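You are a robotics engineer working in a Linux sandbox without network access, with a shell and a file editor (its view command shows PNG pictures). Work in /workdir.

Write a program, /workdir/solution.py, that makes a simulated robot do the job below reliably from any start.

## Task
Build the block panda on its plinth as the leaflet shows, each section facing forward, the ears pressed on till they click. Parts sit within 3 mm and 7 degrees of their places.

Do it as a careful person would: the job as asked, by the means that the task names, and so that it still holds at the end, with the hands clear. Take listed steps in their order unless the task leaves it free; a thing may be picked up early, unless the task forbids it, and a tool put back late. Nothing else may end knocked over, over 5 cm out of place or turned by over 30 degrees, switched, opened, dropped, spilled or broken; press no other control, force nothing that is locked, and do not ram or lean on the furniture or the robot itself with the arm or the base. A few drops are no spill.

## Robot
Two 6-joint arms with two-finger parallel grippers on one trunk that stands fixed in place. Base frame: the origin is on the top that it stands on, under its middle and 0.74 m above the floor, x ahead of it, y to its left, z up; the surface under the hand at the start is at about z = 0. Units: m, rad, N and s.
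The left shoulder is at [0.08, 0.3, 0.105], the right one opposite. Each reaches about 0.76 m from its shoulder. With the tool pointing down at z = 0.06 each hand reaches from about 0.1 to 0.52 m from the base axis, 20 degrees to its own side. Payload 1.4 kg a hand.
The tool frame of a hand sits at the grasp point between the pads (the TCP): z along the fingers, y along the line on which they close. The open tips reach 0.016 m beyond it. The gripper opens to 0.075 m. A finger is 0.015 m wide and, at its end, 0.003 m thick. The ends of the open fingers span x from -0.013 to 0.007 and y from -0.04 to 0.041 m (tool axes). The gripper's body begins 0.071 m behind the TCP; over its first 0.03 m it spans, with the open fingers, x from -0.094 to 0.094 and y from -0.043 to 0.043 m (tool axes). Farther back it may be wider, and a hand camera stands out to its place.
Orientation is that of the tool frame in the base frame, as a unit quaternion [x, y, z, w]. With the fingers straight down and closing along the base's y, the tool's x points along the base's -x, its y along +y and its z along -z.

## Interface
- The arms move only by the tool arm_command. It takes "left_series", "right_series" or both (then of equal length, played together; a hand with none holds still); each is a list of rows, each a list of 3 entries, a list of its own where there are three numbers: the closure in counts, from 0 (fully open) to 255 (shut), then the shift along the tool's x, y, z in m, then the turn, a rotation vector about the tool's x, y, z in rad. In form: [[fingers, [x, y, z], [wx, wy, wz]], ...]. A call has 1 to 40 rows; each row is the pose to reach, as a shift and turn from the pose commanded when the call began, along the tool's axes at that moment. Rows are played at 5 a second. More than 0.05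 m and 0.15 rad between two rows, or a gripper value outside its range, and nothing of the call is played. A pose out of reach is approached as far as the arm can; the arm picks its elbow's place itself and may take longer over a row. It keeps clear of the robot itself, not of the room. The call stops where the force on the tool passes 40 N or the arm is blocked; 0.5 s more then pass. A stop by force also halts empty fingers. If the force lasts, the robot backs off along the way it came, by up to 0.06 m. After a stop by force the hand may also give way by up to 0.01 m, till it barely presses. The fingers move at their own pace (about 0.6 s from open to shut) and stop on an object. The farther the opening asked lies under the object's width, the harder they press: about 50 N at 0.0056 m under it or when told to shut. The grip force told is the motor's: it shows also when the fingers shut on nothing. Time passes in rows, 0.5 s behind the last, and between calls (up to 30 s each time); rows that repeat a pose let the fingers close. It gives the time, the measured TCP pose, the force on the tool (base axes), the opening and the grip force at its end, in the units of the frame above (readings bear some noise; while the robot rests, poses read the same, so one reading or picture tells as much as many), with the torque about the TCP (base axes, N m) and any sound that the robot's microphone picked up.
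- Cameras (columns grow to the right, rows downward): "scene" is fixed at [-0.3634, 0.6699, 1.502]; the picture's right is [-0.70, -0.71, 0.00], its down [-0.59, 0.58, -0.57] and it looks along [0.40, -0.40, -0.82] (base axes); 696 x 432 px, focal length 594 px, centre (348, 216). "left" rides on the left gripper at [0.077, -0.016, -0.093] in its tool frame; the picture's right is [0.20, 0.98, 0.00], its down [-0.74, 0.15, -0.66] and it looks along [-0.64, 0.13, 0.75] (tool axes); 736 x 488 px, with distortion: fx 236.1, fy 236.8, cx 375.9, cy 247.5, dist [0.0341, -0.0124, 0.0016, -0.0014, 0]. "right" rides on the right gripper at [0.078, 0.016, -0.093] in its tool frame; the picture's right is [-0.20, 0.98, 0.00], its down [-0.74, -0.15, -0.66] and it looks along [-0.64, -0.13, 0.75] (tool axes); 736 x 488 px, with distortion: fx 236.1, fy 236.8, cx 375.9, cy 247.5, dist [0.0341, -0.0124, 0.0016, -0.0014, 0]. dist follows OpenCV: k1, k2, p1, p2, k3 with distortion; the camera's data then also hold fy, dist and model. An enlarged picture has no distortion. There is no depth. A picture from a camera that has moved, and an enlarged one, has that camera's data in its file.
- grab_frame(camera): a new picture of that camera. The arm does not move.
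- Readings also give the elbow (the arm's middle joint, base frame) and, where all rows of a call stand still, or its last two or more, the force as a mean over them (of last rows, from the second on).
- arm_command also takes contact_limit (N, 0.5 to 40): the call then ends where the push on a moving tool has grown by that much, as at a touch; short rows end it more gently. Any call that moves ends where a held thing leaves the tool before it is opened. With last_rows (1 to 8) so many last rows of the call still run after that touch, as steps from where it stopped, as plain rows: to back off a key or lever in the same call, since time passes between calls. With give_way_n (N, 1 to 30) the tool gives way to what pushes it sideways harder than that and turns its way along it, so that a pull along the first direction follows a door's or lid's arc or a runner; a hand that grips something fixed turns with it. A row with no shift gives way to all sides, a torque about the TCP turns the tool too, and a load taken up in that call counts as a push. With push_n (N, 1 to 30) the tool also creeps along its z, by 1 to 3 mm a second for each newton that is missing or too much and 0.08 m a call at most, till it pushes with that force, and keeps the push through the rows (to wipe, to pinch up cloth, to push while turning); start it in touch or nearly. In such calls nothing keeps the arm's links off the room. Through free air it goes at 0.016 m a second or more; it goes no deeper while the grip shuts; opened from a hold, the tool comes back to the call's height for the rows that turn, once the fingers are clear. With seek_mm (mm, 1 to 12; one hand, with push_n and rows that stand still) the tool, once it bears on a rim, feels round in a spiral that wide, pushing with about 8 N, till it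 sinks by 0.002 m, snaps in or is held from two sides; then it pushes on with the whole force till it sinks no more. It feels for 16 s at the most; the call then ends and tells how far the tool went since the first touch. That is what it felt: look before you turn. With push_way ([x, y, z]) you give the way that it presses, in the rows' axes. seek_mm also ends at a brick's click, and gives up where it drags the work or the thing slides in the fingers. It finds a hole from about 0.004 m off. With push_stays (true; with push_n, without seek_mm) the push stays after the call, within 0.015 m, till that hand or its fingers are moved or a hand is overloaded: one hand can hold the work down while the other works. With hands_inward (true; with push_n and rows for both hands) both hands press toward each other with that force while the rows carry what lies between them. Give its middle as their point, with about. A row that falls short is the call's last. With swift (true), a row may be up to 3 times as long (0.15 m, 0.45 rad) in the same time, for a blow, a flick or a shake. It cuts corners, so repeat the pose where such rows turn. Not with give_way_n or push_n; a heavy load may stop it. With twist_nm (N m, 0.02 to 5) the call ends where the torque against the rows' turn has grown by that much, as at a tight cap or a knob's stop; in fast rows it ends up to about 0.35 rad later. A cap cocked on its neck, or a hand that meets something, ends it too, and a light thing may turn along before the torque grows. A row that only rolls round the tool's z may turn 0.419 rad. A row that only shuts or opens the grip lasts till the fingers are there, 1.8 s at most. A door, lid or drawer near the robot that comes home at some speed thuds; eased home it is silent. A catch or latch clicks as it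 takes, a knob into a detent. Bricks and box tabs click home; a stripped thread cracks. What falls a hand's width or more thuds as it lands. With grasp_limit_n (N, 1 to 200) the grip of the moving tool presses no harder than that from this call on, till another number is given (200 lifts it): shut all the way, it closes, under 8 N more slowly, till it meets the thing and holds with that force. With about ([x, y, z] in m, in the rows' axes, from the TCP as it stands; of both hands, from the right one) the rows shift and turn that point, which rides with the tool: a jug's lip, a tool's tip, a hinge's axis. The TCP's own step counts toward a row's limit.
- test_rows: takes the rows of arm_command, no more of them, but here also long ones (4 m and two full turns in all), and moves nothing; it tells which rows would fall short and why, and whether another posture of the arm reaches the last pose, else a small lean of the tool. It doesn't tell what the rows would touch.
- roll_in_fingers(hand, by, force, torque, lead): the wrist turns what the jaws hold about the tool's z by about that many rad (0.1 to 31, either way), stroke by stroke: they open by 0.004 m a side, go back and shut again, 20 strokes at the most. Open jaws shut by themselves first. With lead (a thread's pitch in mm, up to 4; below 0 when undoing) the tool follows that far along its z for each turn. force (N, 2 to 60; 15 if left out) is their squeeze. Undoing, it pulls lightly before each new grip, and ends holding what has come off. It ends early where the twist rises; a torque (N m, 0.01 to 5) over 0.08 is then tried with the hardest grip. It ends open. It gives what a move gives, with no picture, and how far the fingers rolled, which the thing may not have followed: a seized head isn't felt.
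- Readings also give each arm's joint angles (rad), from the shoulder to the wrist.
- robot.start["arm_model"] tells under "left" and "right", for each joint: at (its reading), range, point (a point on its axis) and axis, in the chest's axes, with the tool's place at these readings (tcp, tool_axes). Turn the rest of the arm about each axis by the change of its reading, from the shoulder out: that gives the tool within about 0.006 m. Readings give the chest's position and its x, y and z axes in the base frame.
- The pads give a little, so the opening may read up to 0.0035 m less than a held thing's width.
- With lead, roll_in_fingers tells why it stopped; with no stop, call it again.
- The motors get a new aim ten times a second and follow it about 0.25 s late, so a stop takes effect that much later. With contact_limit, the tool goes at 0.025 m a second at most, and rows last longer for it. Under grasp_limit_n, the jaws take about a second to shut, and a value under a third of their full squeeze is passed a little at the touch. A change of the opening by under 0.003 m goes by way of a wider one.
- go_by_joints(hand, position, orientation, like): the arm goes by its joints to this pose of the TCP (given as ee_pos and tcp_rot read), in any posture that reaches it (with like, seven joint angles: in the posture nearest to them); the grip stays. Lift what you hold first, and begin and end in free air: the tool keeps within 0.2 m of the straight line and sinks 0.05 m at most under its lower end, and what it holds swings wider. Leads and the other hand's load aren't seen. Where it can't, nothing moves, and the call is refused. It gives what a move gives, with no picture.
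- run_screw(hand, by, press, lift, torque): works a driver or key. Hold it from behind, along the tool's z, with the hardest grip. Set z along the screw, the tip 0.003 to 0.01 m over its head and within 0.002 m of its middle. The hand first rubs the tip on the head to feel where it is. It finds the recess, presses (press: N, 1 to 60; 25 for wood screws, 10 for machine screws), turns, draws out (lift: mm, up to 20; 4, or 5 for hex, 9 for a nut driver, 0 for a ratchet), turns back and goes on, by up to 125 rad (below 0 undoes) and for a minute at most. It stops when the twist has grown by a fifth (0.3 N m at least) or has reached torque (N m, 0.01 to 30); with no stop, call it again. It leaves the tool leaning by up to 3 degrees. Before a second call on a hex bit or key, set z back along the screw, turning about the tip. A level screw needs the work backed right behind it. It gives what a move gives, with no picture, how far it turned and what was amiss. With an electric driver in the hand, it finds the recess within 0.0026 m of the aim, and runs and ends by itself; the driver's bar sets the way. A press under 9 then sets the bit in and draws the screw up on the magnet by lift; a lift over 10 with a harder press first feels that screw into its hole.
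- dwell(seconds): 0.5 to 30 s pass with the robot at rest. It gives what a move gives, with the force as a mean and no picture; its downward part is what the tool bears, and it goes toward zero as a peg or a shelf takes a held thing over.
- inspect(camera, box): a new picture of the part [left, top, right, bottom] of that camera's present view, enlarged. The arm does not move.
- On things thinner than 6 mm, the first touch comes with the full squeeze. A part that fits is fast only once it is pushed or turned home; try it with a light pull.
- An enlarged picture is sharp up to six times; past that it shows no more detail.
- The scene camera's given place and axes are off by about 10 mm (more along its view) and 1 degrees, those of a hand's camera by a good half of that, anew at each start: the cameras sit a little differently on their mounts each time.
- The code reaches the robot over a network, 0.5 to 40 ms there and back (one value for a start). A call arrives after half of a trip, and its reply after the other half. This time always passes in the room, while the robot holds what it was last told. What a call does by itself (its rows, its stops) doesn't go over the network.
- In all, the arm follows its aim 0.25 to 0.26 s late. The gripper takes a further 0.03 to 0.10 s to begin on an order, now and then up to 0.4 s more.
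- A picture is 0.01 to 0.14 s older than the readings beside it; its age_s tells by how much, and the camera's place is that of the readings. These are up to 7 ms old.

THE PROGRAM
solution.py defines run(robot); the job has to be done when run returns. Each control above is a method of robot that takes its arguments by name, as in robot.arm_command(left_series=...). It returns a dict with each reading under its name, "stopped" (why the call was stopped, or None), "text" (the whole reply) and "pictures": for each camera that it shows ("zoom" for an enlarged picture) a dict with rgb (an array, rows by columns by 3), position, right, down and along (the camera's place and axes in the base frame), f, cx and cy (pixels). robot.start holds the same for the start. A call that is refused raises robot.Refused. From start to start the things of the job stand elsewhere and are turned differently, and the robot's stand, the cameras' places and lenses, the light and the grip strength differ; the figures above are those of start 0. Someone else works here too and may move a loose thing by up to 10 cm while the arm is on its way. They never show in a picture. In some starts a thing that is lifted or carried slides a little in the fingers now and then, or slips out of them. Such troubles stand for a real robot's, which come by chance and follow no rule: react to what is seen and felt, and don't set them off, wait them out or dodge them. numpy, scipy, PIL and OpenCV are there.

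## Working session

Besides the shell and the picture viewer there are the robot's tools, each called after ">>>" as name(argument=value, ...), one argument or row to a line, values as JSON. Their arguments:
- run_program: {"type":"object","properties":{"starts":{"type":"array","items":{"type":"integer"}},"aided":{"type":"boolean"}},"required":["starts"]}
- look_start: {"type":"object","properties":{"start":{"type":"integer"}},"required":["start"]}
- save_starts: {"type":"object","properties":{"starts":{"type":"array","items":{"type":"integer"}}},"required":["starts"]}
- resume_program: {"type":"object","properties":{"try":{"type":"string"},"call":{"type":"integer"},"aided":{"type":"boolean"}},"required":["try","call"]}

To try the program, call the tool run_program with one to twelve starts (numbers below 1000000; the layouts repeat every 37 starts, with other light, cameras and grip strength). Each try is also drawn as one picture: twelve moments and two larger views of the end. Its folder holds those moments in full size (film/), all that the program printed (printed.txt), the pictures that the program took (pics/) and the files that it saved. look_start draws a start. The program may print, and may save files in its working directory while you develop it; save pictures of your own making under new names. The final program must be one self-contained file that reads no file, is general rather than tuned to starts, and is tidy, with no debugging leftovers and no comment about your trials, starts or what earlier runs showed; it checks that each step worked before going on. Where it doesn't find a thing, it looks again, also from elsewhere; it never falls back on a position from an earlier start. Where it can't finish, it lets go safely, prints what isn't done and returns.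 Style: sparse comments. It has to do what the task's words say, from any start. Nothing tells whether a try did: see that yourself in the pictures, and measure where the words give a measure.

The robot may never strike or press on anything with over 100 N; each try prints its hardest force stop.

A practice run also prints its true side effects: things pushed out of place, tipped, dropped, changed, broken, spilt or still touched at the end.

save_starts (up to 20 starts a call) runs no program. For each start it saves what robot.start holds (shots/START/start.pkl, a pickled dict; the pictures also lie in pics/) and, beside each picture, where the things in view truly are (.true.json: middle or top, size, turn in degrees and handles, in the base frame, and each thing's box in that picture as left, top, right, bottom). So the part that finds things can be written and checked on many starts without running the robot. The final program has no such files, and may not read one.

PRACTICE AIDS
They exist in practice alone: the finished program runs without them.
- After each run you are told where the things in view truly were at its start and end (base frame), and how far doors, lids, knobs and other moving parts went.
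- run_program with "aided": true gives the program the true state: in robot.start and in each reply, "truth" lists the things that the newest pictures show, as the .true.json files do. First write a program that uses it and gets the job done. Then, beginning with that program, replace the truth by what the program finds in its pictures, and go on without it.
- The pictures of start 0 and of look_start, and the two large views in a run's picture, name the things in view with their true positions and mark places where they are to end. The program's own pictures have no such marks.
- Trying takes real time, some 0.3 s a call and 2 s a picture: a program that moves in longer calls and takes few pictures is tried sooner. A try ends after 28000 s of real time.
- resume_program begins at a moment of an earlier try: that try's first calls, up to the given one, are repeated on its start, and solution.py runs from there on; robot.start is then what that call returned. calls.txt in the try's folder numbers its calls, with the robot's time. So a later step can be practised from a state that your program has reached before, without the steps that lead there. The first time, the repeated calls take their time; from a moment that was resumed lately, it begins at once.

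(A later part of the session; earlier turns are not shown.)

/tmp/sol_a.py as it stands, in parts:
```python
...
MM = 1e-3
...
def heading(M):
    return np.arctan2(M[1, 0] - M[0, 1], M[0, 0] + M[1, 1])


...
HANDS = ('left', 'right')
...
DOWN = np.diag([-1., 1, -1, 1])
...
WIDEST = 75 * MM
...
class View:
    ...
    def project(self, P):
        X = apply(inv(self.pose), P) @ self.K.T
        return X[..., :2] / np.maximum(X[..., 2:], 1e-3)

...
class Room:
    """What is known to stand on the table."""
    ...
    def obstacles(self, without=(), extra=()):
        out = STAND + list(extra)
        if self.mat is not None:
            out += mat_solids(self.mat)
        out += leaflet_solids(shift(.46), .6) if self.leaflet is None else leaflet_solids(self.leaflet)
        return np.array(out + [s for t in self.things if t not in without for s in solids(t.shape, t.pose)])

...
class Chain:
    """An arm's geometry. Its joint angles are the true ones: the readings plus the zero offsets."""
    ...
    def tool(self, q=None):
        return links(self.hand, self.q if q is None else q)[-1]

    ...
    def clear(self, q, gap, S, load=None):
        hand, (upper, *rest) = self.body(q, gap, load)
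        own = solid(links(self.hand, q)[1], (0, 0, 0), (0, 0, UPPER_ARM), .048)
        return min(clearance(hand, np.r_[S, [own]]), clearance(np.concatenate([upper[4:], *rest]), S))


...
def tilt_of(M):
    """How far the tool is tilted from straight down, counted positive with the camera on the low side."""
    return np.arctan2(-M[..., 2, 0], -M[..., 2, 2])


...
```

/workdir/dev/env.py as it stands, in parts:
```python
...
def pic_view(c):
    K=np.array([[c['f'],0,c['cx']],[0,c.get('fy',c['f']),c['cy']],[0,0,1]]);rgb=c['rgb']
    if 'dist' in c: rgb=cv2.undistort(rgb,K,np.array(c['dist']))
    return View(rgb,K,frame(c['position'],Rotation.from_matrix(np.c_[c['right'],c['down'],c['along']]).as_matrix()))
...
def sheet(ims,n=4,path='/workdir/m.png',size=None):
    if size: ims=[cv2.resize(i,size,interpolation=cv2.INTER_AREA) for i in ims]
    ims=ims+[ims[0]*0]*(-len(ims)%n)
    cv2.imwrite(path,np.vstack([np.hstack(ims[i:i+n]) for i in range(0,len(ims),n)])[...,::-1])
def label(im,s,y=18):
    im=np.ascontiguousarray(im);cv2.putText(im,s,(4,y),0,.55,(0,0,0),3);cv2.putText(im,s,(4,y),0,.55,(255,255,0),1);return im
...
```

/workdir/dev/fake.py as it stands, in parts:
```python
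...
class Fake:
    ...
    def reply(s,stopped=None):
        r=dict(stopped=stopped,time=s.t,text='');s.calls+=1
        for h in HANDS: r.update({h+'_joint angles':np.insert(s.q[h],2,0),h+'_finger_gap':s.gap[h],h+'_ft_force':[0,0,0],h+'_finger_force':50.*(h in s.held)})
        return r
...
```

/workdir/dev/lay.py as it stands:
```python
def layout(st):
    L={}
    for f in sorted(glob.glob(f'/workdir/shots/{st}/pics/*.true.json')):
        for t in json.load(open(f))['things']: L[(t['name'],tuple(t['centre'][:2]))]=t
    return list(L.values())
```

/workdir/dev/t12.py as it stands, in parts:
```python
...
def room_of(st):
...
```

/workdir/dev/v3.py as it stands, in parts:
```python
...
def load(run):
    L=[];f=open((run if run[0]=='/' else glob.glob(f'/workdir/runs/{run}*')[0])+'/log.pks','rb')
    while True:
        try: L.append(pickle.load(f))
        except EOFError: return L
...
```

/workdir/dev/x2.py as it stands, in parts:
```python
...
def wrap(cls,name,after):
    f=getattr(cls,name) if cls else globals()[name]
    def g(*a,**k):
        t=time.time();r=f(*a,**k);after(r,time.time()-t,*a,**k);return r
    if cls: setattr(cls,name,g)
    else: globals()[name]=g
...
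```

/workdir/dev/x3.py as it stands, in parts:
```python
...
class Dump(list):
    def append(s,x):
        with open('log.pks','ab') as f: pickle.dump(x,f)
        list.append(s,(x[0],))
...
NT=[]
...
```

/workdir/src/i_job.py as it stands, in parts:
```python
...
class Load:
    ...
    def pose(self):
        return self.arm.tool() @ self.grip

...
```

>>> run_program(
  starts=[18,19,38,39,50,45],
)

```text
start 18: the program ran to its end; ended at 743 s after 356 calls; force stops 0; side effects: none; picture: runs/025_start18/film.png
truly, at the start (base frame, m): weighted plinth middle [0.365, 0.105, 0.022], turned -90.0 degrees; hip section middle [0.247, 0.181, 0.026], turned -74.0 degrees; belly section middle [0.549, -0.232, 0.02], turned 103.0 degrees; panda arm middle [0.294, 0.322, 0.036], turned -22.0 degrees; panda leg middle [0.418, 0.393, 0.023], turned -11.0 degrees; panda foot middle [0.268, 0.388, 0.021], turned -33.0 degrees; panda arm middle [0.139, -0.146, 0.027], turned 38.0 degrees; panda leg middle [0.121, 0.05, 0.014], turned -26.0 degrees; panda foot middle [0.448, -0.11, 0.021], turned 34.0 degrees; shoulder section middle [0.545, 0.467, 0.017], turned 90.0 degrees; panda scarf middle [0.25, -0.182, 0.023], turned -18.0 degrees; snout section middle [0.172, 0.553, 0.017], turned -165.0 degrees; eye section middle [0.445, -0.21, 0.026], turned -90.0 degrees; head top middle [0.302, -0.051, 0.023], turned 30.0 degrees; panda ear middle [0.375, 0.308, 0.021], turned 74.0 degrees; panda ear middle [0.233, 0.07, 0.021], turned -176.0 degrees
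truly, at the end (base frame, m): weighted plinth middle [0.365, 0.105, 0.022], turned -90.0 degrees; hip section middle [0.401, 0.105, 0.042], turned -90.0 degrees; belly section middle [0.397, 0.104, 0.069], turned -90.0 degrees; panda arm middle [0.393, 0.16, 0.052], turned -90.0 degrees; panda leg middle [0.343, 0.128, 0.039], turned -90.0 degrees; panda foot middle [0.327, 0.128, 0.055], turned -90.0 degrees; panda arm middle [0.393, 0.05, 0.052], turned -90.0 degrees; panda leg middle [0.342, 0.082, 0.039], turned -90.0 degrees; panda foot middle [0.326, 0.082, 0.055], turned -90.0 degrees; shoulder section middle [0.401, 0.105, 0.096], turned -90.0 degrees; panda scarf middle [0.397, 0.105, 0.117], turned -90.0 degrees; snout section middle [0.393, 0.105, 0.138], turned -90.0 degrees; eye section middle [0.398, 0.104, 0.162], turned -90.0 degrees; head top middle [0.397, 0.104, 0.183], turned -91.0 degrees; panda ear middle [0.401, 0.072, 0.199], turned -90.0 degrees; panda ear middle [0.402, 0.136, 0.199], turned 89.0 degrees
The panda is built.

start 19: the program ran to its end; ended at 860 s after 437 calls; force stops 0; side effects: none; picture: runs/025_start19/film.png
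truly, at the start (base frame, m): weighted plinth middle [0.365, -0.095, 0.022], turned -90.0 degrees; hip section middle [0.25, 0.009, 0.026], turned 102.0 degrees; belly section middle [0.44, -0.27, 0.029], turned -90.0 degrees; panda arm middle [0.427, 0.139, 0.036], turned -25.0 degrees; panda leg middle [0.34, 0.162, 0.023], turned -137.0 degrees; panda foot middle [0.301, 0.245, 0.021], turned -146.0 degrees; panda arm middle [0.377, -0.286, 0.036], turned -59.0 degrees; panda leg middle [0.225, -0.14, 0.023], turned 122.0 degrees; panda foot middle [0.474, -0.05, 0.021], turned 108.0 degrees; shoulder section middle [0.415, 0.264, 0.026], turned -7.0 degrees; panda scarf middle [0.232, -0.39, 0.023], turned -53.0 degrees; snout section middle [0.614, 0.184, 0.017], turned 157.0 degrees; eye section middle [0.451, -0.381, 0.026], turned 137.0 degrees; head top middle [0.334, -0.427, 0.023], turned 120.0 degrees; panda ear middle [0.277, 0.122, 0.021], turned -56.0 degrees; panda ear middle [0.276, -0.294, 0.021], turned -80.0 degrees
truly, at the end (base frame, m): weighted plinth middle [0.365, -0.095, 0.022], turned -90.0 degrees; hip section middle [0.401, -0.094, 0.042], turned 90.0 degrees; belly section middle [0.397, -0.095, 0.069], turned -90.0 degrees; panda arm middle [0.393, -0.04, 0.052], turned -90.0 degrees; panda leg middle [0.342, -0.071, 0.039], turned -91.0 degrees; panda foot middle [0.325, -0.07, 0.055], turned -90.0 degrees; panda arm middle [0.393, -0.149, 0.052], turned -90.0 degrees; panda leg middle [0.342, -0.118, 0.039], turned -90.0 degrees; panda foot middle [0.325, -0.117, 0.055], turned -90.0 degrees; shoulder section middle [0.402, -0.094, 0.096], turned -90.0 degrees; panda scarf middle [0.397, -0.095, 0.117], turned -90.0 degrees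; snout section middle [0.393, -0.095, 0.138], turned -90.0 degrees; eye section middle [0.398, -0.095, 0.162], turned -90.0 degrees; head top middle [0.397, -0.095, 0.183], turned -90.0 degrees; panda ear middle [0.402, -0.063, 0.199], turned -89.0 degrees; panda ear middle [0.401, -0.127, 0.199], turned 90.0 degrees
Step 7: the foot has slipped out of the fingers.
The panda is built.

start 38: the program ran to its end; ended at 966 s after 447 calls; force stops 0; side effects: none; picture: runs/025_start38/film.png
truly, at the start (base frame, m): weighted plinth middle [0.396, -0.127, 0.023], turned 9.0 degrees; hip section middle [0.312, 0.35, 0.017], turned -146.0 degrees; belly section middle [0.44, -0.27, 0.029], turned -90.0 degrees; panda arm middle [0.354, 0.074, 0.036], turned 101.0 degrees; panda leg middle [0.228, -0.03, 0.023], turned -10.0 degrees; panda foot middle [0.084, 0.092, 0.012], turned 13.0 degrees; panda arm middle [0.244, -0.451, 0.036], turned -46.0 degrees; panda leg middle [0.237, -0.116, 0.023], turned -28.0 degrees; panda foot middle [0.288, -0.246, 0.021], turned 150.0 degrees; shoulder section middle [0.395, 0.225, 0.026], turned 87.0 degrees; panda scarf middle [0.125, -0.195, 0.014], turned 63.0 degrees; snout section middle [0.471, 0.047, 0.026], turned -89.0 degrees; eye section middle [0.433, -0.384, 0.026], turned -100.0 degrees; head top middle [0.251, -0.359, 0.023], turned 112.0 degrees; panda ear middle [0.149, 0.023, 0.012], turned 155.0 degrees; panda ear middle [0.164, -0.088, 0.012], turned 141.0 degrees
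truly, at the end (base frame, m): weighted plinth middle [0.396, -0.127, 0.023], turned 8.0 degrees; hip section middle [0.392, -0.09, 0.042], turned -172.0 degrees; belly section middle [0.391, -0.094, 0.069], turned 8.0 degrees; panda arm middle [0.446, -0.09, 0.053], turned 8.0 degrees; panda leg middle [0.377, -0.152, 0.04], turned 8.0 degrees; panda foot middle [0.379, -0.167, 0.057], turned 8.0 degrees; panda arm middle [0.338, -0.106, 0.053], turned 8.0 degrees; panda leg middle [0.422, -0.145, 0.04], turned 8.0 degrees; panda foot middle [0.425, -0.16, 0.057], turned 8.0 degrees; shoulder section middle [0.39, -0.089, 0.096], turned 8.0 degrees; panda scarf middle [0.39, -0.093, 0.117], turned 8.0 degrees; snout section middle [0.39, -0.097, 0.138], turned 8.0 degrees; eye section middle [0.389, -0.093, 0.162], turned 9.0 degrees; head top middle [0.389, -0.093, 0.183], turned 8.0 degrees; panda ear middle [0.357, -0.093, 0.2], turned 8.0 degrees; panda ear middle [0.42, -0.084, 0.2], turned 8.0 degrees
Step 10: a part has been moved.
The panda is built.

start 39: the program ran to its end; ended at 865 s after 466 calls; force stops 0; side effects: none; picture: runs/025_start39/film.png
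truly, at the start (base frame, m): weighted plinth middle [0.384, -0.021, 0.022], turned -88.0 degrees; hip section middle [0.372, 0.27, 0.026], turned -27.0 degrees; belly section middle [0.418, -0.2, 0.029], turned -25.0 degrees; panda arm middle [0.227, 0.318, 0.036], turned 23.0 degrees; panda leg middle [0.283, 0.26, 0.023], turned -7.0 degrees; panda foot middle [0.372, 0.416, 0.012], turned -22.0 degrees; panda arm middle [0.12, -0.194, 0.027], turned 13.0 degrees; panda leg middle [0.224, -0.09, 0.023], turned 11.0 degrees; panda foot middle [0.266, -0.192, 0.021], turned -26.0 degrees; shoulder section middle [0.578, 0.335, 0.017], turned 115.0 degrees; panda scarf middle [0.227, -0.29, 0.023], turned 83.0 degrees; snout section middle [0.176, 0.417, 0.017], turned 22.0 degrees; eye section middle [0.589, -0.313, 0.017], turned -93.0 degrees; head top middle [0.332, -0.293, 0.023], turned -172.0 degrees; panda ear middle [0.409, 0.185, 0.021], turned 177.0 degrees; panda ear middle [0.238, 0.095, 0.021], turned 81.0 degrees
truly, at the end (base frame, m): weighted plinth middle [0.384, -0.021, 0.022], turned -88.0 degrees; hip section middle [0.42, -0.02, 0.042], turned -88.0 degrees; belly section middle [0.417, -0.021, 0.069], turned -87.0 degrees; panda arm middle [0.41, 0.035, 0.052], turned -88.0 degrees; panda leg middle [0.362, -0.045, 0.039], turned -88.0 degrees; panda foot middle [0.346, -0.046, 0.055], turned -88.0 degrees; panda arm middle [0.413, -0.074, 0.052], turned -88.0 degrees; panda leg middle [0.361, 0.001, 0.039], turned -88.0 degrees; panda foot middle [0.344, 0.0, 0.055], turned -88.0 degrees; shoulder section middle [0.421, -0.021, 0.096], turned 92.0 degrees; panda scarf middle [0.416, -0.022, 0.117], turned -88.0 degrees; snout section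 middle [0.412, -0.022, 0.138], turned -88.0 degrees; eye section middle [0.417, -0.021, 0.162], turned -88.0 degrees; head top middle [0.417, -0.022, 0.183], turned -88.0 degrees; panda ear middle [0.42, 0.011, 0.199], turned 93.0 degrees; panda ear middle [0.422, -0.053, 0.199], turned 92.0 degrees
Step 8: a part has been moved.
The panda is built.

start 50: the program ran to its end; ended at 76 s after 38 calls; force stops 29, the hardest at 45 N; side effects: none; picture: runs/025_start50/film.png
truly, at the start (base frame, m): weighted plinth middle [0.312, 0.224, 0.022], turned -1.0 degrees; hip section middle [0.226, 0.404, 0.026], turned -72.0 degrees; belly section middle [0.39, 0.08, 0.029], turned -90.0 degrees; panda arm middle [0.484, 0.548, 0.027], turned 175.0 degrees; panda leg middle [0.425, 0.431, 0.023], turned 161.0 degrees; panda foot middle [0.16, 0.375, 0.021], turned -21.0 degrees; panda arm middle [0.323, 0.1, 0.036], turned -52.0 degrees; panda leg middle [-0.011, 0.087, 0.014], turned -80.0 degrees; shoulder section middle [0.382, 0.57, 0.026], turned 149.0 degrees; panda scarf middle [0.218, 0.089, 0.023], turned 161.0 degrees; snout section middle [0.207, 0.593, 0.026], turned -68.0 degrees; eye section middle [0.395, -0.06, 0.026], turned -90.0 degrees; head top middle [0.267, -0.037, 0.023], turned 78.0 degrees; panda ear middle [0.319, 0.335, 0.021], turned 70.0 degrees; panda ear middle [0.167, 0.189, 0.021], turned -35.0 degrees; green project board middle [0.295, 0.255, 0.007], turned -90.0 degrees
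truly, at the end (base frame, m): weighted plinth middle [0.312, 0.224, 0.022], turned -1.0 degrees; hip section middle [0.226, 0.404, 0.026], turned -72.0 degrees; belly section middle [0.39, 0.08, 0.029], turned -90.0 degrees; panda arm middle [0.484, 0.548, 0.027], turned 175.0 degrees; panda leg middle [0.425, 0.431, 0.023], turned 161.0 degrees; panda foot middle [0.16, 0.375, 0.021], turned -21.0 degrees; panda arm middle [0.323, 0.1, 0.036], turned -52.0 degrees; panda leg middle [-0.011, 0.087, 0.014], turned -80.0 degrees; shoulder section middle [0.382, 0.57, 0.026], turned 149.0 degrees; panda scarf middle [0.218, 0.089, 0.023], turned 161.0 degrees; snout section middle [0.207, 0.593, 0.026], turned -68.0 degrees; eye section middle [0.395, -0.06, 0.026], turned -90.0 degrees; head top middle [0.267, -0.037, 0.023], turned 78.0 degrees; panda ear middle [0.319, 0.335, 0.021], turned 70.0 degrees; panda ear middle [0.167, 0.189, 0.021], turned -35.0 degrees; green project board middle [0.295, 0.255, 0.007], turned -90.0 degrees
Not done, because the plinth is not to be seen. Not put on: hip, belly, arm, arm, leg, leg, foot, foot, shoulder, scarf, snout, eyes, head, ear, ear.

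start 45: the program ran to its end; ended at 858 s after 460 calls; force stops 0; side effects: none; picture: runs/025_start45/film.png
truly, at the start (base frame, m): weighted plinth middle [0.365, -0.045, 0.022], turned -90.0 degrees; hip section middle [0.212, 0.04, 0.026], turned 94.0 degrees; belly section middle [0.441, -0.204, 0.029], turned -130.0 degrees; panda arm middle [0.134, 0.203, 0.012], turned 39.0 degrees; panda leg middle [0.406, 0.092, 0.023], turned -89.0 degrees; panda foot middle [0.102, 0.136, 0.012], turned -110.0 degrees; panda arm middle [0.31, 0.091, 0.036], turned -140.0 degrees; panda leg middle [0.221, -0.046, 0.023], turned 40.0 degrees; panda foot middle [0.153, 0.095, 0.012], turned -19.0 degrees; shoulder section middle [0.459, 0.206, 0.026], turned 112.0 degrees; panda scarf middle [0.258, -0.258, 0.023], turned -180.0 degrees; snout section middle [0.321, 0.289, 0.026], turned -127.0 degrees; eye section middle [0.459, -0.337, 0.026], turned 100.0 degrees; head top middle [0.34, -0.306, 0.023], turned -90.0 degrees; panda ear middle [0.251, -0.122, 0.021], turned -60.0 degrees; green project board middle [0.345, -0.045, 0.007], turned -90.0 degrees
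truly, at the end (base frame, m): weighted plinth middle [0.365, -0.045, 0.022], turned -90.0 degrees; hip section middle [0.401, -0.045, 0.042], turned 90.0 degrees; belly section middle [0.397, -0.045, 0.069], turned -90.0 degrees; panda arm middle [0.393, -0.1, 0.052], turned -90.0 degrees; panda leg middle [0.342, -0.068, 0.039], turned -90.0 degrees; panda foot middle [0.325, -0.068, 0.055], turned -90.0 degrees; panda arm middle [0.393, 0.01, 0.052], turned -90.0 degrees; panda leg middle [0.343, -0.021, 0.039], turned -90.0 degrees; panda foot middle [0.327, -0.021, 0.055], turned -90.0 degrees; shoulder section middle [0.402, -0.046, 0.096], turned 90.0 degrees; panda scarf middle [0.398, -0.045, 0.117], turned -90.0 degrees; snout section middle [0.394, -0.045, 0.138], turned -90.0 degrees; eye section middle [0.398, -0.045, 0.162], turned -89.0 degrees; head top middle [0.398, -0.045, 0.183], turned -90.0 degrees; panda ear middle [0.402, -0.077, 0.199], turned -90.0 degrees; panda ear middle [0.402, -0.013, 0.199], turned -91.0 degrees
Step 4: something is in the way of the arm.
Step 4: something is in the way of the arm.
Step 11: a part has been moved.
Step 15: a part has been moved.
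The panda is built.
```

View /workdir/runs/025_start50/film.png

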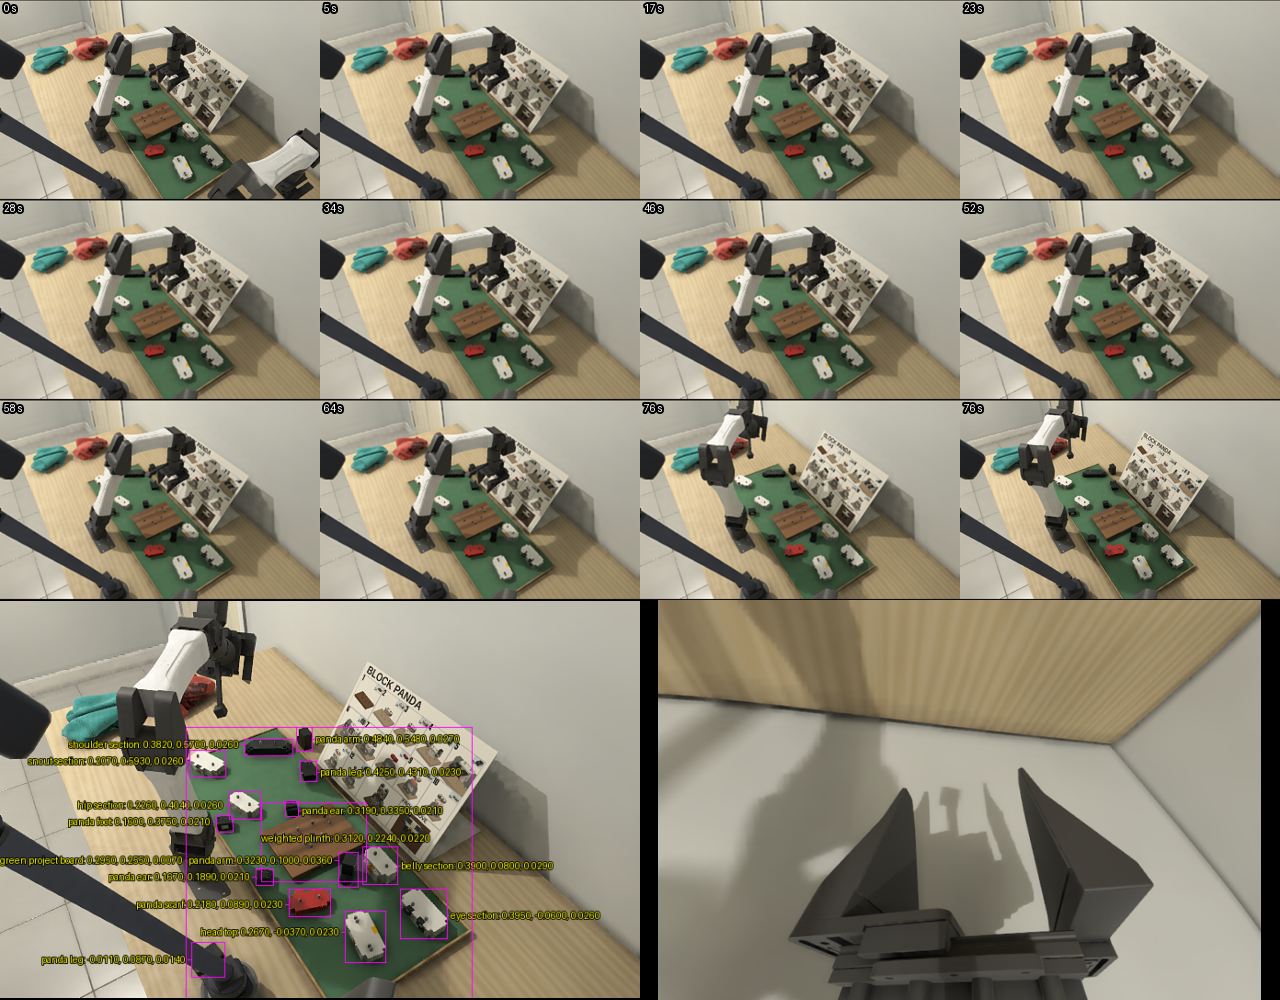

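```bash
cd /workdir; cat runs/025_start50/calls.txt | head -40; ls runs/025_start50/pics runs/025_start50/film
```

```text
1 3.3 s arm_command
2 5.2 s arm_command
3 7.2 s arm_command
4 9.1 s arm_command
5 11.0 s arm_command
6 12.9 s arm_command
7 15.0 s arm_command
8 16.9 s arm_command
9 18.7 s arm_command
10 20.8 s arm_command
11 22.9 s arm_command
12 24.6 s arm_command
13 26.4 s arm_command
14 28.3 s arm_command
15 30.2 s arm_command
16 32.0 s arm_command
17 34.1 s arm_command
18 36.1 s arm_command
19 37.8 s arm_command
20 39.9 s arm_command
21 41.8 s arm_command
22 43.9 s arm_command
23 45.9 s arm_command
24 47.9 s arm_command
25 49.8 s arm_command
26 51.8 s arm_command
27 53.8 s arm_command
28 55.7 s arm_command
29 57.7 s arm_command
30 59.7 s arm_command
31 61.7 s arm_command
32 63.6 s arm_command
33 65.6 s arm_command
34 67.6 s arm_command
35 69.5 s arm_command
36 71.5 s arm_command
37 74.5 s arm_command
38 76.4 s arm_command
runs/025_start50/film:
00_0s.png
01_5s.png
02_17s.png
03_23s.png
04_28s.png
05_34s.png
06_46s.png
07_52s.png
08_58s.png
09_64s.png
10_76s.png
11_76s.png

runs/025_start50/pics:
000_left.json
000_left.png
000_right.json
000_right.png
000_scene.json
000_scene.png
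```

>>> save_starts(
  starts=[50],
)

```text
shots/50: start.pkl, pics/000_scene.true.json, pics/000_right.true.json, pics/000_left.true.json
```

```bash
cd /workdir; cat > /tmp/t.py <<'E'
exec(open('/workdir/dev/env.py').read())
for st in sorted(int(os.path.basename(p)) for p in glob.glob('/workdir/shots/*') if os.path.basename(p).isdigit()):
    d=pickle.load(open(f'/workdir/shots/{st}/start.pkl','rb'));S=Room().obstacles();out=[]
    for h in HANDS:
        c=Chain(h);q=np.delete(d[h+'_joint angles'],2);out+=[np.round(d[h+'_ee_pos'],3),round(c.clear(q,WIDEST,S)/MM),round(np.degrees(tilt_of(c.tool(q)))), round(np.degrees(heading(c.tool(q)@DOWN)))]
    print(st,*out)
ims=[cv2.imread(f'/workdir/runs/025_start50/film/{n}.png')[...,::-1] for n in ('00_0s','01_5s','04_28s','09_64s')]
print(ims[0].shape);sheet([cv2.resize(i[20:240,300:600],None,fx=2,fy=2,interpolation=cv2.INTER_CUBIC) for i in ims],2)
E
python /tmp/t.py 2>&1 | head -50
```

```text
0 [0.4   0.298 0.116] 30 0 0 [ 0.398 -0.298  0.131] 30 0 0
1 [0.398 0.298 0.132] 30 0 0 [ 0.398 -0.298  0.131] 30 0 0
2 [0.399 0.298 0.122] 30 0 0 [ 0.398 -0.298  0.131] 30 0 0
3 [0.4   0.298 0.117] 30 0 0 [ 0.399 -0.298  0.131] 30 0 0
4 [0.398 0.298 0.131] 30 0 0 [ 0.398 -0.298  0.131] 30 0 0
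5 [0.397 0.298 0.124] 30 0 0 [ 0.399 -0.298  0.124] 30 0 0
6 [0.398 0.298 0.129] 30 0 0 [ 0.399 -0.298  0.131] 30 0 0
7 [0.399 0.298 0.119] 30 0 0 [ 0.398 -0.298  0.132] 30 0 1
8 [0.398 0.298 0.131] 30 0 0 [ 0.398 -0.298  0.131] 30 0 0
9 [0.397 0.298 0.132] 30 0 0 [ 0.398 -0.298  0.131] 30 0 0
10 [0.399 0.298 0.125] 30 0 0 [ 0.398 -0.298  0.131] 30 0 0
11 [0.397 0.298 0.132] 30 0 0 [ 0.399 -0.298  0.131] 30 0 0
12 [0.399 0.298 0.122] 30 0 0 [ 0.4   -0.298  0.13 ] 30 0 0
13 [0.399 0.298 0.132] 30 0 0 [ 0.397 -0.298  0.132] 30 0 0
14 [0.399 0.298 0.13 ] 30 0 0 [ 0.4   -0.298  0.13 ] 30 0 0
15 [0.4   0.298 0.119] 30 0 0 [ 0.4   -0.298  0.13 ] 30 0 0
16 [0.399 0.298 0.123] 30 0 0 [ 0.4   -0.298  0.13 ] 30 0 0
17 [0.397 0.298 0.133] 30 0 0 [ 0.397 -0.298  0.131] 30 0 0
18 [0.398 0.298 0.133] 30 0 0 [ 0.399 -0.298  0.131] 30 0 0
19 [0.399 0.298 0.131] 30 0 0 [ 0.399 -0.298  0.131] 30 0 0
50 [0.399 0.298 0.132] 30 0 0 [ 0.397 -0.298  0.132] 30 0 0
(400, 640, 3)
```

View /workdir/m.png

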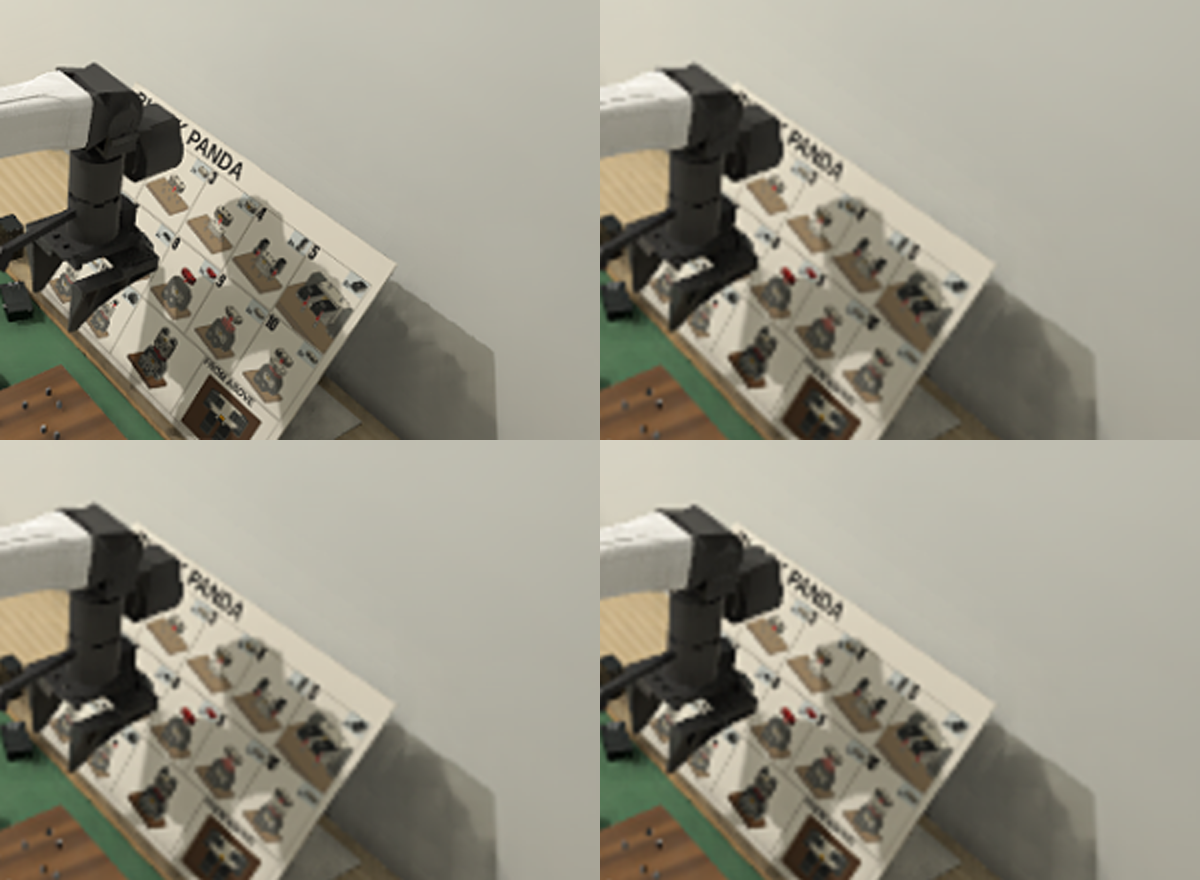

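```bash
cd /workdir; cat > solution.py <<'E'
LAST=0;RESUME=None;exec(open('/workdir/dev/env.py').read());exec(open('/workdir/dev/x3.py').read())
def on_play2(r,dt,arm,path,**o):
    if r: print(arm.hand,len(path),np.round(path[-1],2),arm.reading.round(3),arm.reply[arm.hand+'_ft_force'],arm.reply[arm.hand+'_ft_torque'],r)
    if len(NT)>2: print(arm.reply['text']);raise KeyError('enough')
wrap(Arm,'play',on_play2)
E
```

```text
(no output)
```

>>> run_program(
  starts=[50],
)

```text
start 50: the program ran to its end; ended at 9 s after 4 calls; force stops 4, the hardest at 43 N; side effects: none; picture: runs/027_start50/film.png
truly, at the start (base frame, m): weighted plinth middle [0.312, 0.224, 0.022], turned -1.0 degrees; hip section middle [0.226, 0.404, 0.026], turned -72.0 degrees; belly section middle [0.39, 0.08, 0.029], turned -90.0 degrees; panda arm middle [0.484, 0.548, 0.027], turned 175.0 degrees; panda leg middle [0.425, 0.431, 0.023], turned 161.0 degrees; panda foot middle [0.16, 0.375, 0.021], turned -21.0 degrees; panda arm middle [0.323, 0.1, 0.036], turned -52.0 degrees; panda leg middle [-0.011, 0.087, 0.014], turned -80.0 degrees; shoulder section middle [0.382, 0.57, 0.026], turned 149.0 degrees; panda scarf middle [0.218, 0.089, 0.023], turned 161.0 degrees; snout section middle [0.207, 0.593, 0.026], turned -68.0 degrees; eye section middle [0.395, -0.06, 0.026], turned -90.0 degrees; head top middle [0.267, -0.037, 0.023], turned 78.0 degrees; panda ear middle [0.319, 0.335, 0.021], turned 70.0 degrees; panda ear middle [0.167, 0.189, 0.021], turned -35.0 degrees; green project board middle [0.295, 0.255, 0.007], turned -90.0 degrees
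truly, at the end (base frame, m): weighted plinth middle [0.312, 0.224, 0.022], turned -1.0 degrees; hip section middle [0.226, 0.404, 0.026], turned -72.0 degrees; belly section middle [0.39, 0.08, 0.029], turned -90.0 degrees; panda arm middle [0.484, 0.548, 0.027], turned 175.0 degrees; panda leg middle [0.425, 0.431, 0.023], turned 161.0 degrees; panda foot middle [0.16, 0.375, 0.021], turned -21.0 degrees; panda arm middle [0.323, 0.1, 0.036], turned -52.0 degrees; panda leg middle [-0.011, 0.087, 0.014], turned -80.0 degrees; shoulder section middle [0.382, 0.57, 0.026], turned 149.0 degrees; panda scarf middle [0.218, 0.089, 0.023], turned 161.0 degrees; snout section middle [0.207, 0.593, 0.026], turned -68.0 degrees; eye section middle [0.395, -0.06, 0.026], turned -90.0 degrees; head top middle [0.267, -0.037, 0.023], turned 78.0 degrees; panda ear middle [0.319, 0.335, 0.021], turned 70.0 degrees; panda ear middle [0.167, 0.189, 0.021], turned -35.0 degrees; green project board middle [0.295, 0.255, 0.007], turned -90.0 degrees
 [-0.15, 0.08, 0.15] stopped in row 12 (right hand): the force on the tool passed its limit at 41 N (the readings are from after the stop); the commanded pose is now the measured one
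right 6 [-0.85 -0.15  1.65  0.75  1.57  0.  ] [-0.803 -0.157  1.665  0.988  1.223 -0.082] [-1.5, 4.9, -3.6] [-0.16, -0.02, 0.04] stopped in row 6 (right hand): the force on the tool passed its limit at 42 N (the readings are from after the stop); the commanded pose is now the measured one
right 6 [-0.85 -0.15  1.65  0.75  1.57  0.  ] [-0.815 -0.154  1.656  1.03   1.197 -0.079] [-2.6, 2.0, -2.4] [0.1, 0.02, 0.08] stopped in row 6 (right hand): the force on the tool passed its limit at 42 N (the readings are from after the stop); the commanded pose is now the measured one
right 6 [-0.85 -0.15  1.65  0.75  1.57  0.  ] [-0.813 -0.161  1.667  1.04   1.23  -0.068] [-1.7, 1.3, -2.7] [0.09, 0.01, 0.09] stopped in row 6 (right hand): the force on the tool passed its limit at 43 N (the readings are from after the stop); the commanded pose is now the measured one
time: 9.3
left_ee_pos: [0.3985, 0.2965, 0.1323]
left_tcp_rot: [0.0, 1.0, -0.002, 0.001]
left_ft_force: [-0.4, 0.9, -0.8]
left_ft_torque: [0.03, 0.0, -0.03]
left_finger_gap: 0.075
left_finger_force: 0.0
left_joint angles: [0.007, 0.435, 0.0, 1.264, 1.442, 1.567, 0.007]
left_elbow: [0.1909, 0.2991, 0.3439]
right_ee_pos: [0.3125, -0.4907, 0.2248]
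right_tcp_rot: [0.297, 0.896, 0.023, 0.33]
right_ft_force: [-1.7, 1.3, -2.7]
right_ft_torque: [0.09, 0.01, 0.09]
right_finger_gap: 0.0716
right_finger_force: 0.0
right_joint angles: [-0.813, -0.161, 0.0, 1.667, 1.04, 1.23, -0.068]
right_elbow: [0.0449, -0.2839, 0.3661]
right joints allow a turn about the tool's z of: [2.269, -2.094]
chest position: [0.0, -0.0003, 0.105]
chest axes: [[1.0, -0.0001, 0.0], [0.0001, 1.0, 0.0], [0.0, 0.0, 1.0]]
stops so far: 4, the hardest at 43 N
stopped in row 6 (right hand): the force on the tool passed its limit at 43 N (the readings are from after the stop); the commanded pose is now the measured one
Traceback (most recent call last):
  File "<string>", line 8, in g
  File "/workdir/src/h_sight.py", line 101, in travel
    if arm.play(arm.eased(points)) not in (None, OUT_OF_REACH):
       ~~~~~~~~^^^^^^^^^^^^^^^^^^^
  File "<string>", line 8, in g
  File "solution.py", line 4, in on_play2
    if len(NT)>2: print(arm.reply['text']);raise KeyError('enough')
                                           ^^^^^^^^^^^^^^^^^^^^^^^^
KeyError: 'enough'
real 7 calls 4
```

```bash
cd /workdir; cat > /tmp/t.py <<'E'
exec(open('/workdir/dev/env.py').read())
ims=[]
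for st in (50,13,7,3):
    d=pickle.load(open(f'/workdir/shots/{st}/start.pkl','rb'))
    for c in ('scene','right'): ims.append(label(cv2.resize(d['pictures'][c]['rgb'],(640,420)),f'{st} {c}'))
sheet(ims,2)
E
python /tmp/t.py; grep -m6 "travel" runs/020_start13/detail.txt; grep -n PARKED runs/020_start13/solution.py | head -3
```

```text
travel 2.2s right [ 0.22 -0.43  0.25] [-1.5 -1.6  0.4 -0.1  0.4 -1.3]
travel 3.6s left [0.35 0.09 0.17] [-0.7  0.7 -0.9  0.3 -0.  -0.2]
travel 1.9s left [0.27 0.14 0.15] [ 0.4 -1.1  1.3 -0.6  0.1  0.1]
travel 1.6s left [0.31 0.22 0.18] [-0.6 -0.3  0.2  0.2  0.3  0.3]
travel 2.8s left [0.22 0.43 0.25] [ 0.2 -0.6 -1.5  0.1 -0.4 -0.2]
travel 6.2s right [0.27 0.15 0.14] [-11.3   2.2   2.    0.4  -0.4   1.5]
```

View /workdir/m.png

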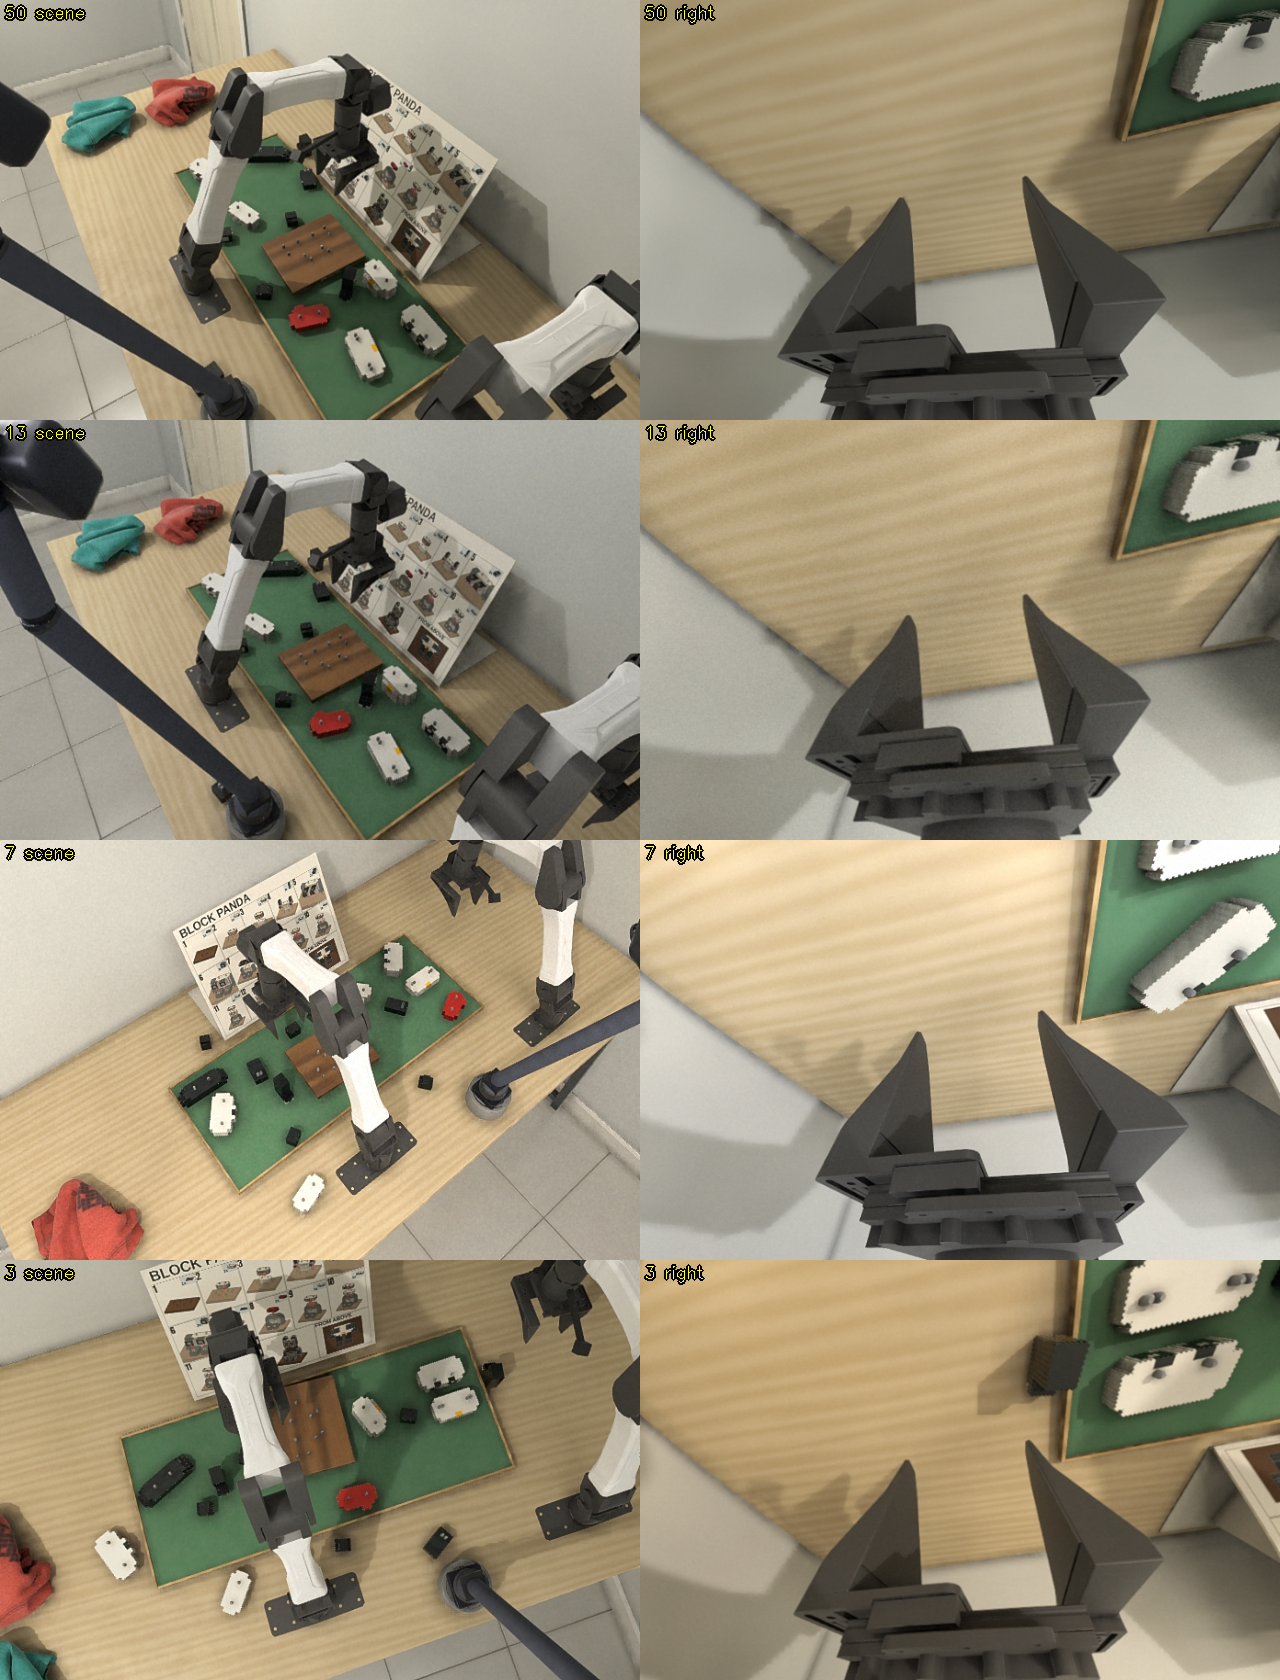

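```bash
cd /workdir; cat > /tmp/t.py <<'E'
exec(open('/workdir/dev/t12.py').read().split("if __name__")[0])
ims=[]
for st in range(20):
    d=pickle.load(open(f'/workdir/shots/{st}/start.pkl','rb'));mat=room_of(st).mat[:3,3];row=[]
    y,x=np.meshgrid(np.linspace(1.3,-1.3,650),np.linspace(.5,-.5,250));P=np.stack([x,y,0*x],-1)+mat*[1,1,0];out=np.zeros((250,650,3),np.uint8)
    for c in ('left','right','scene'):
        v=pic_view(d['pictures'][c]);uv=v.project(P).astype(np.float32);ok=(uv>0).all(-1)&(uv<v.size).all(-1)&((P-v.pose[:3,3])@v.pose[:3,2]>0)
        if c!='scene': ok&=uv[...,1]<330
        im=cv2.remap(v.rgb,uv[...,0],uv[...,1],cv2.INTER_LINEAR);out[ok]=im[ok]
    for k in range(-12,13): out[:6+6*(k%4==0),325+25*k]=(255,0,255)
    for yy in (.3,-.3): cv2.circle(out,(int(325-(yy-mat[1])*250),int(125-(.06-mat[0])*250)),4,(0,0,255),-1)
    ims.append(label(out,f'{st} mat {mat[0]:.3f} {mat[1]:.3f}',240))
sheet(ims,3)
E
python /tmp/t.py
```

```text
(no output)
```

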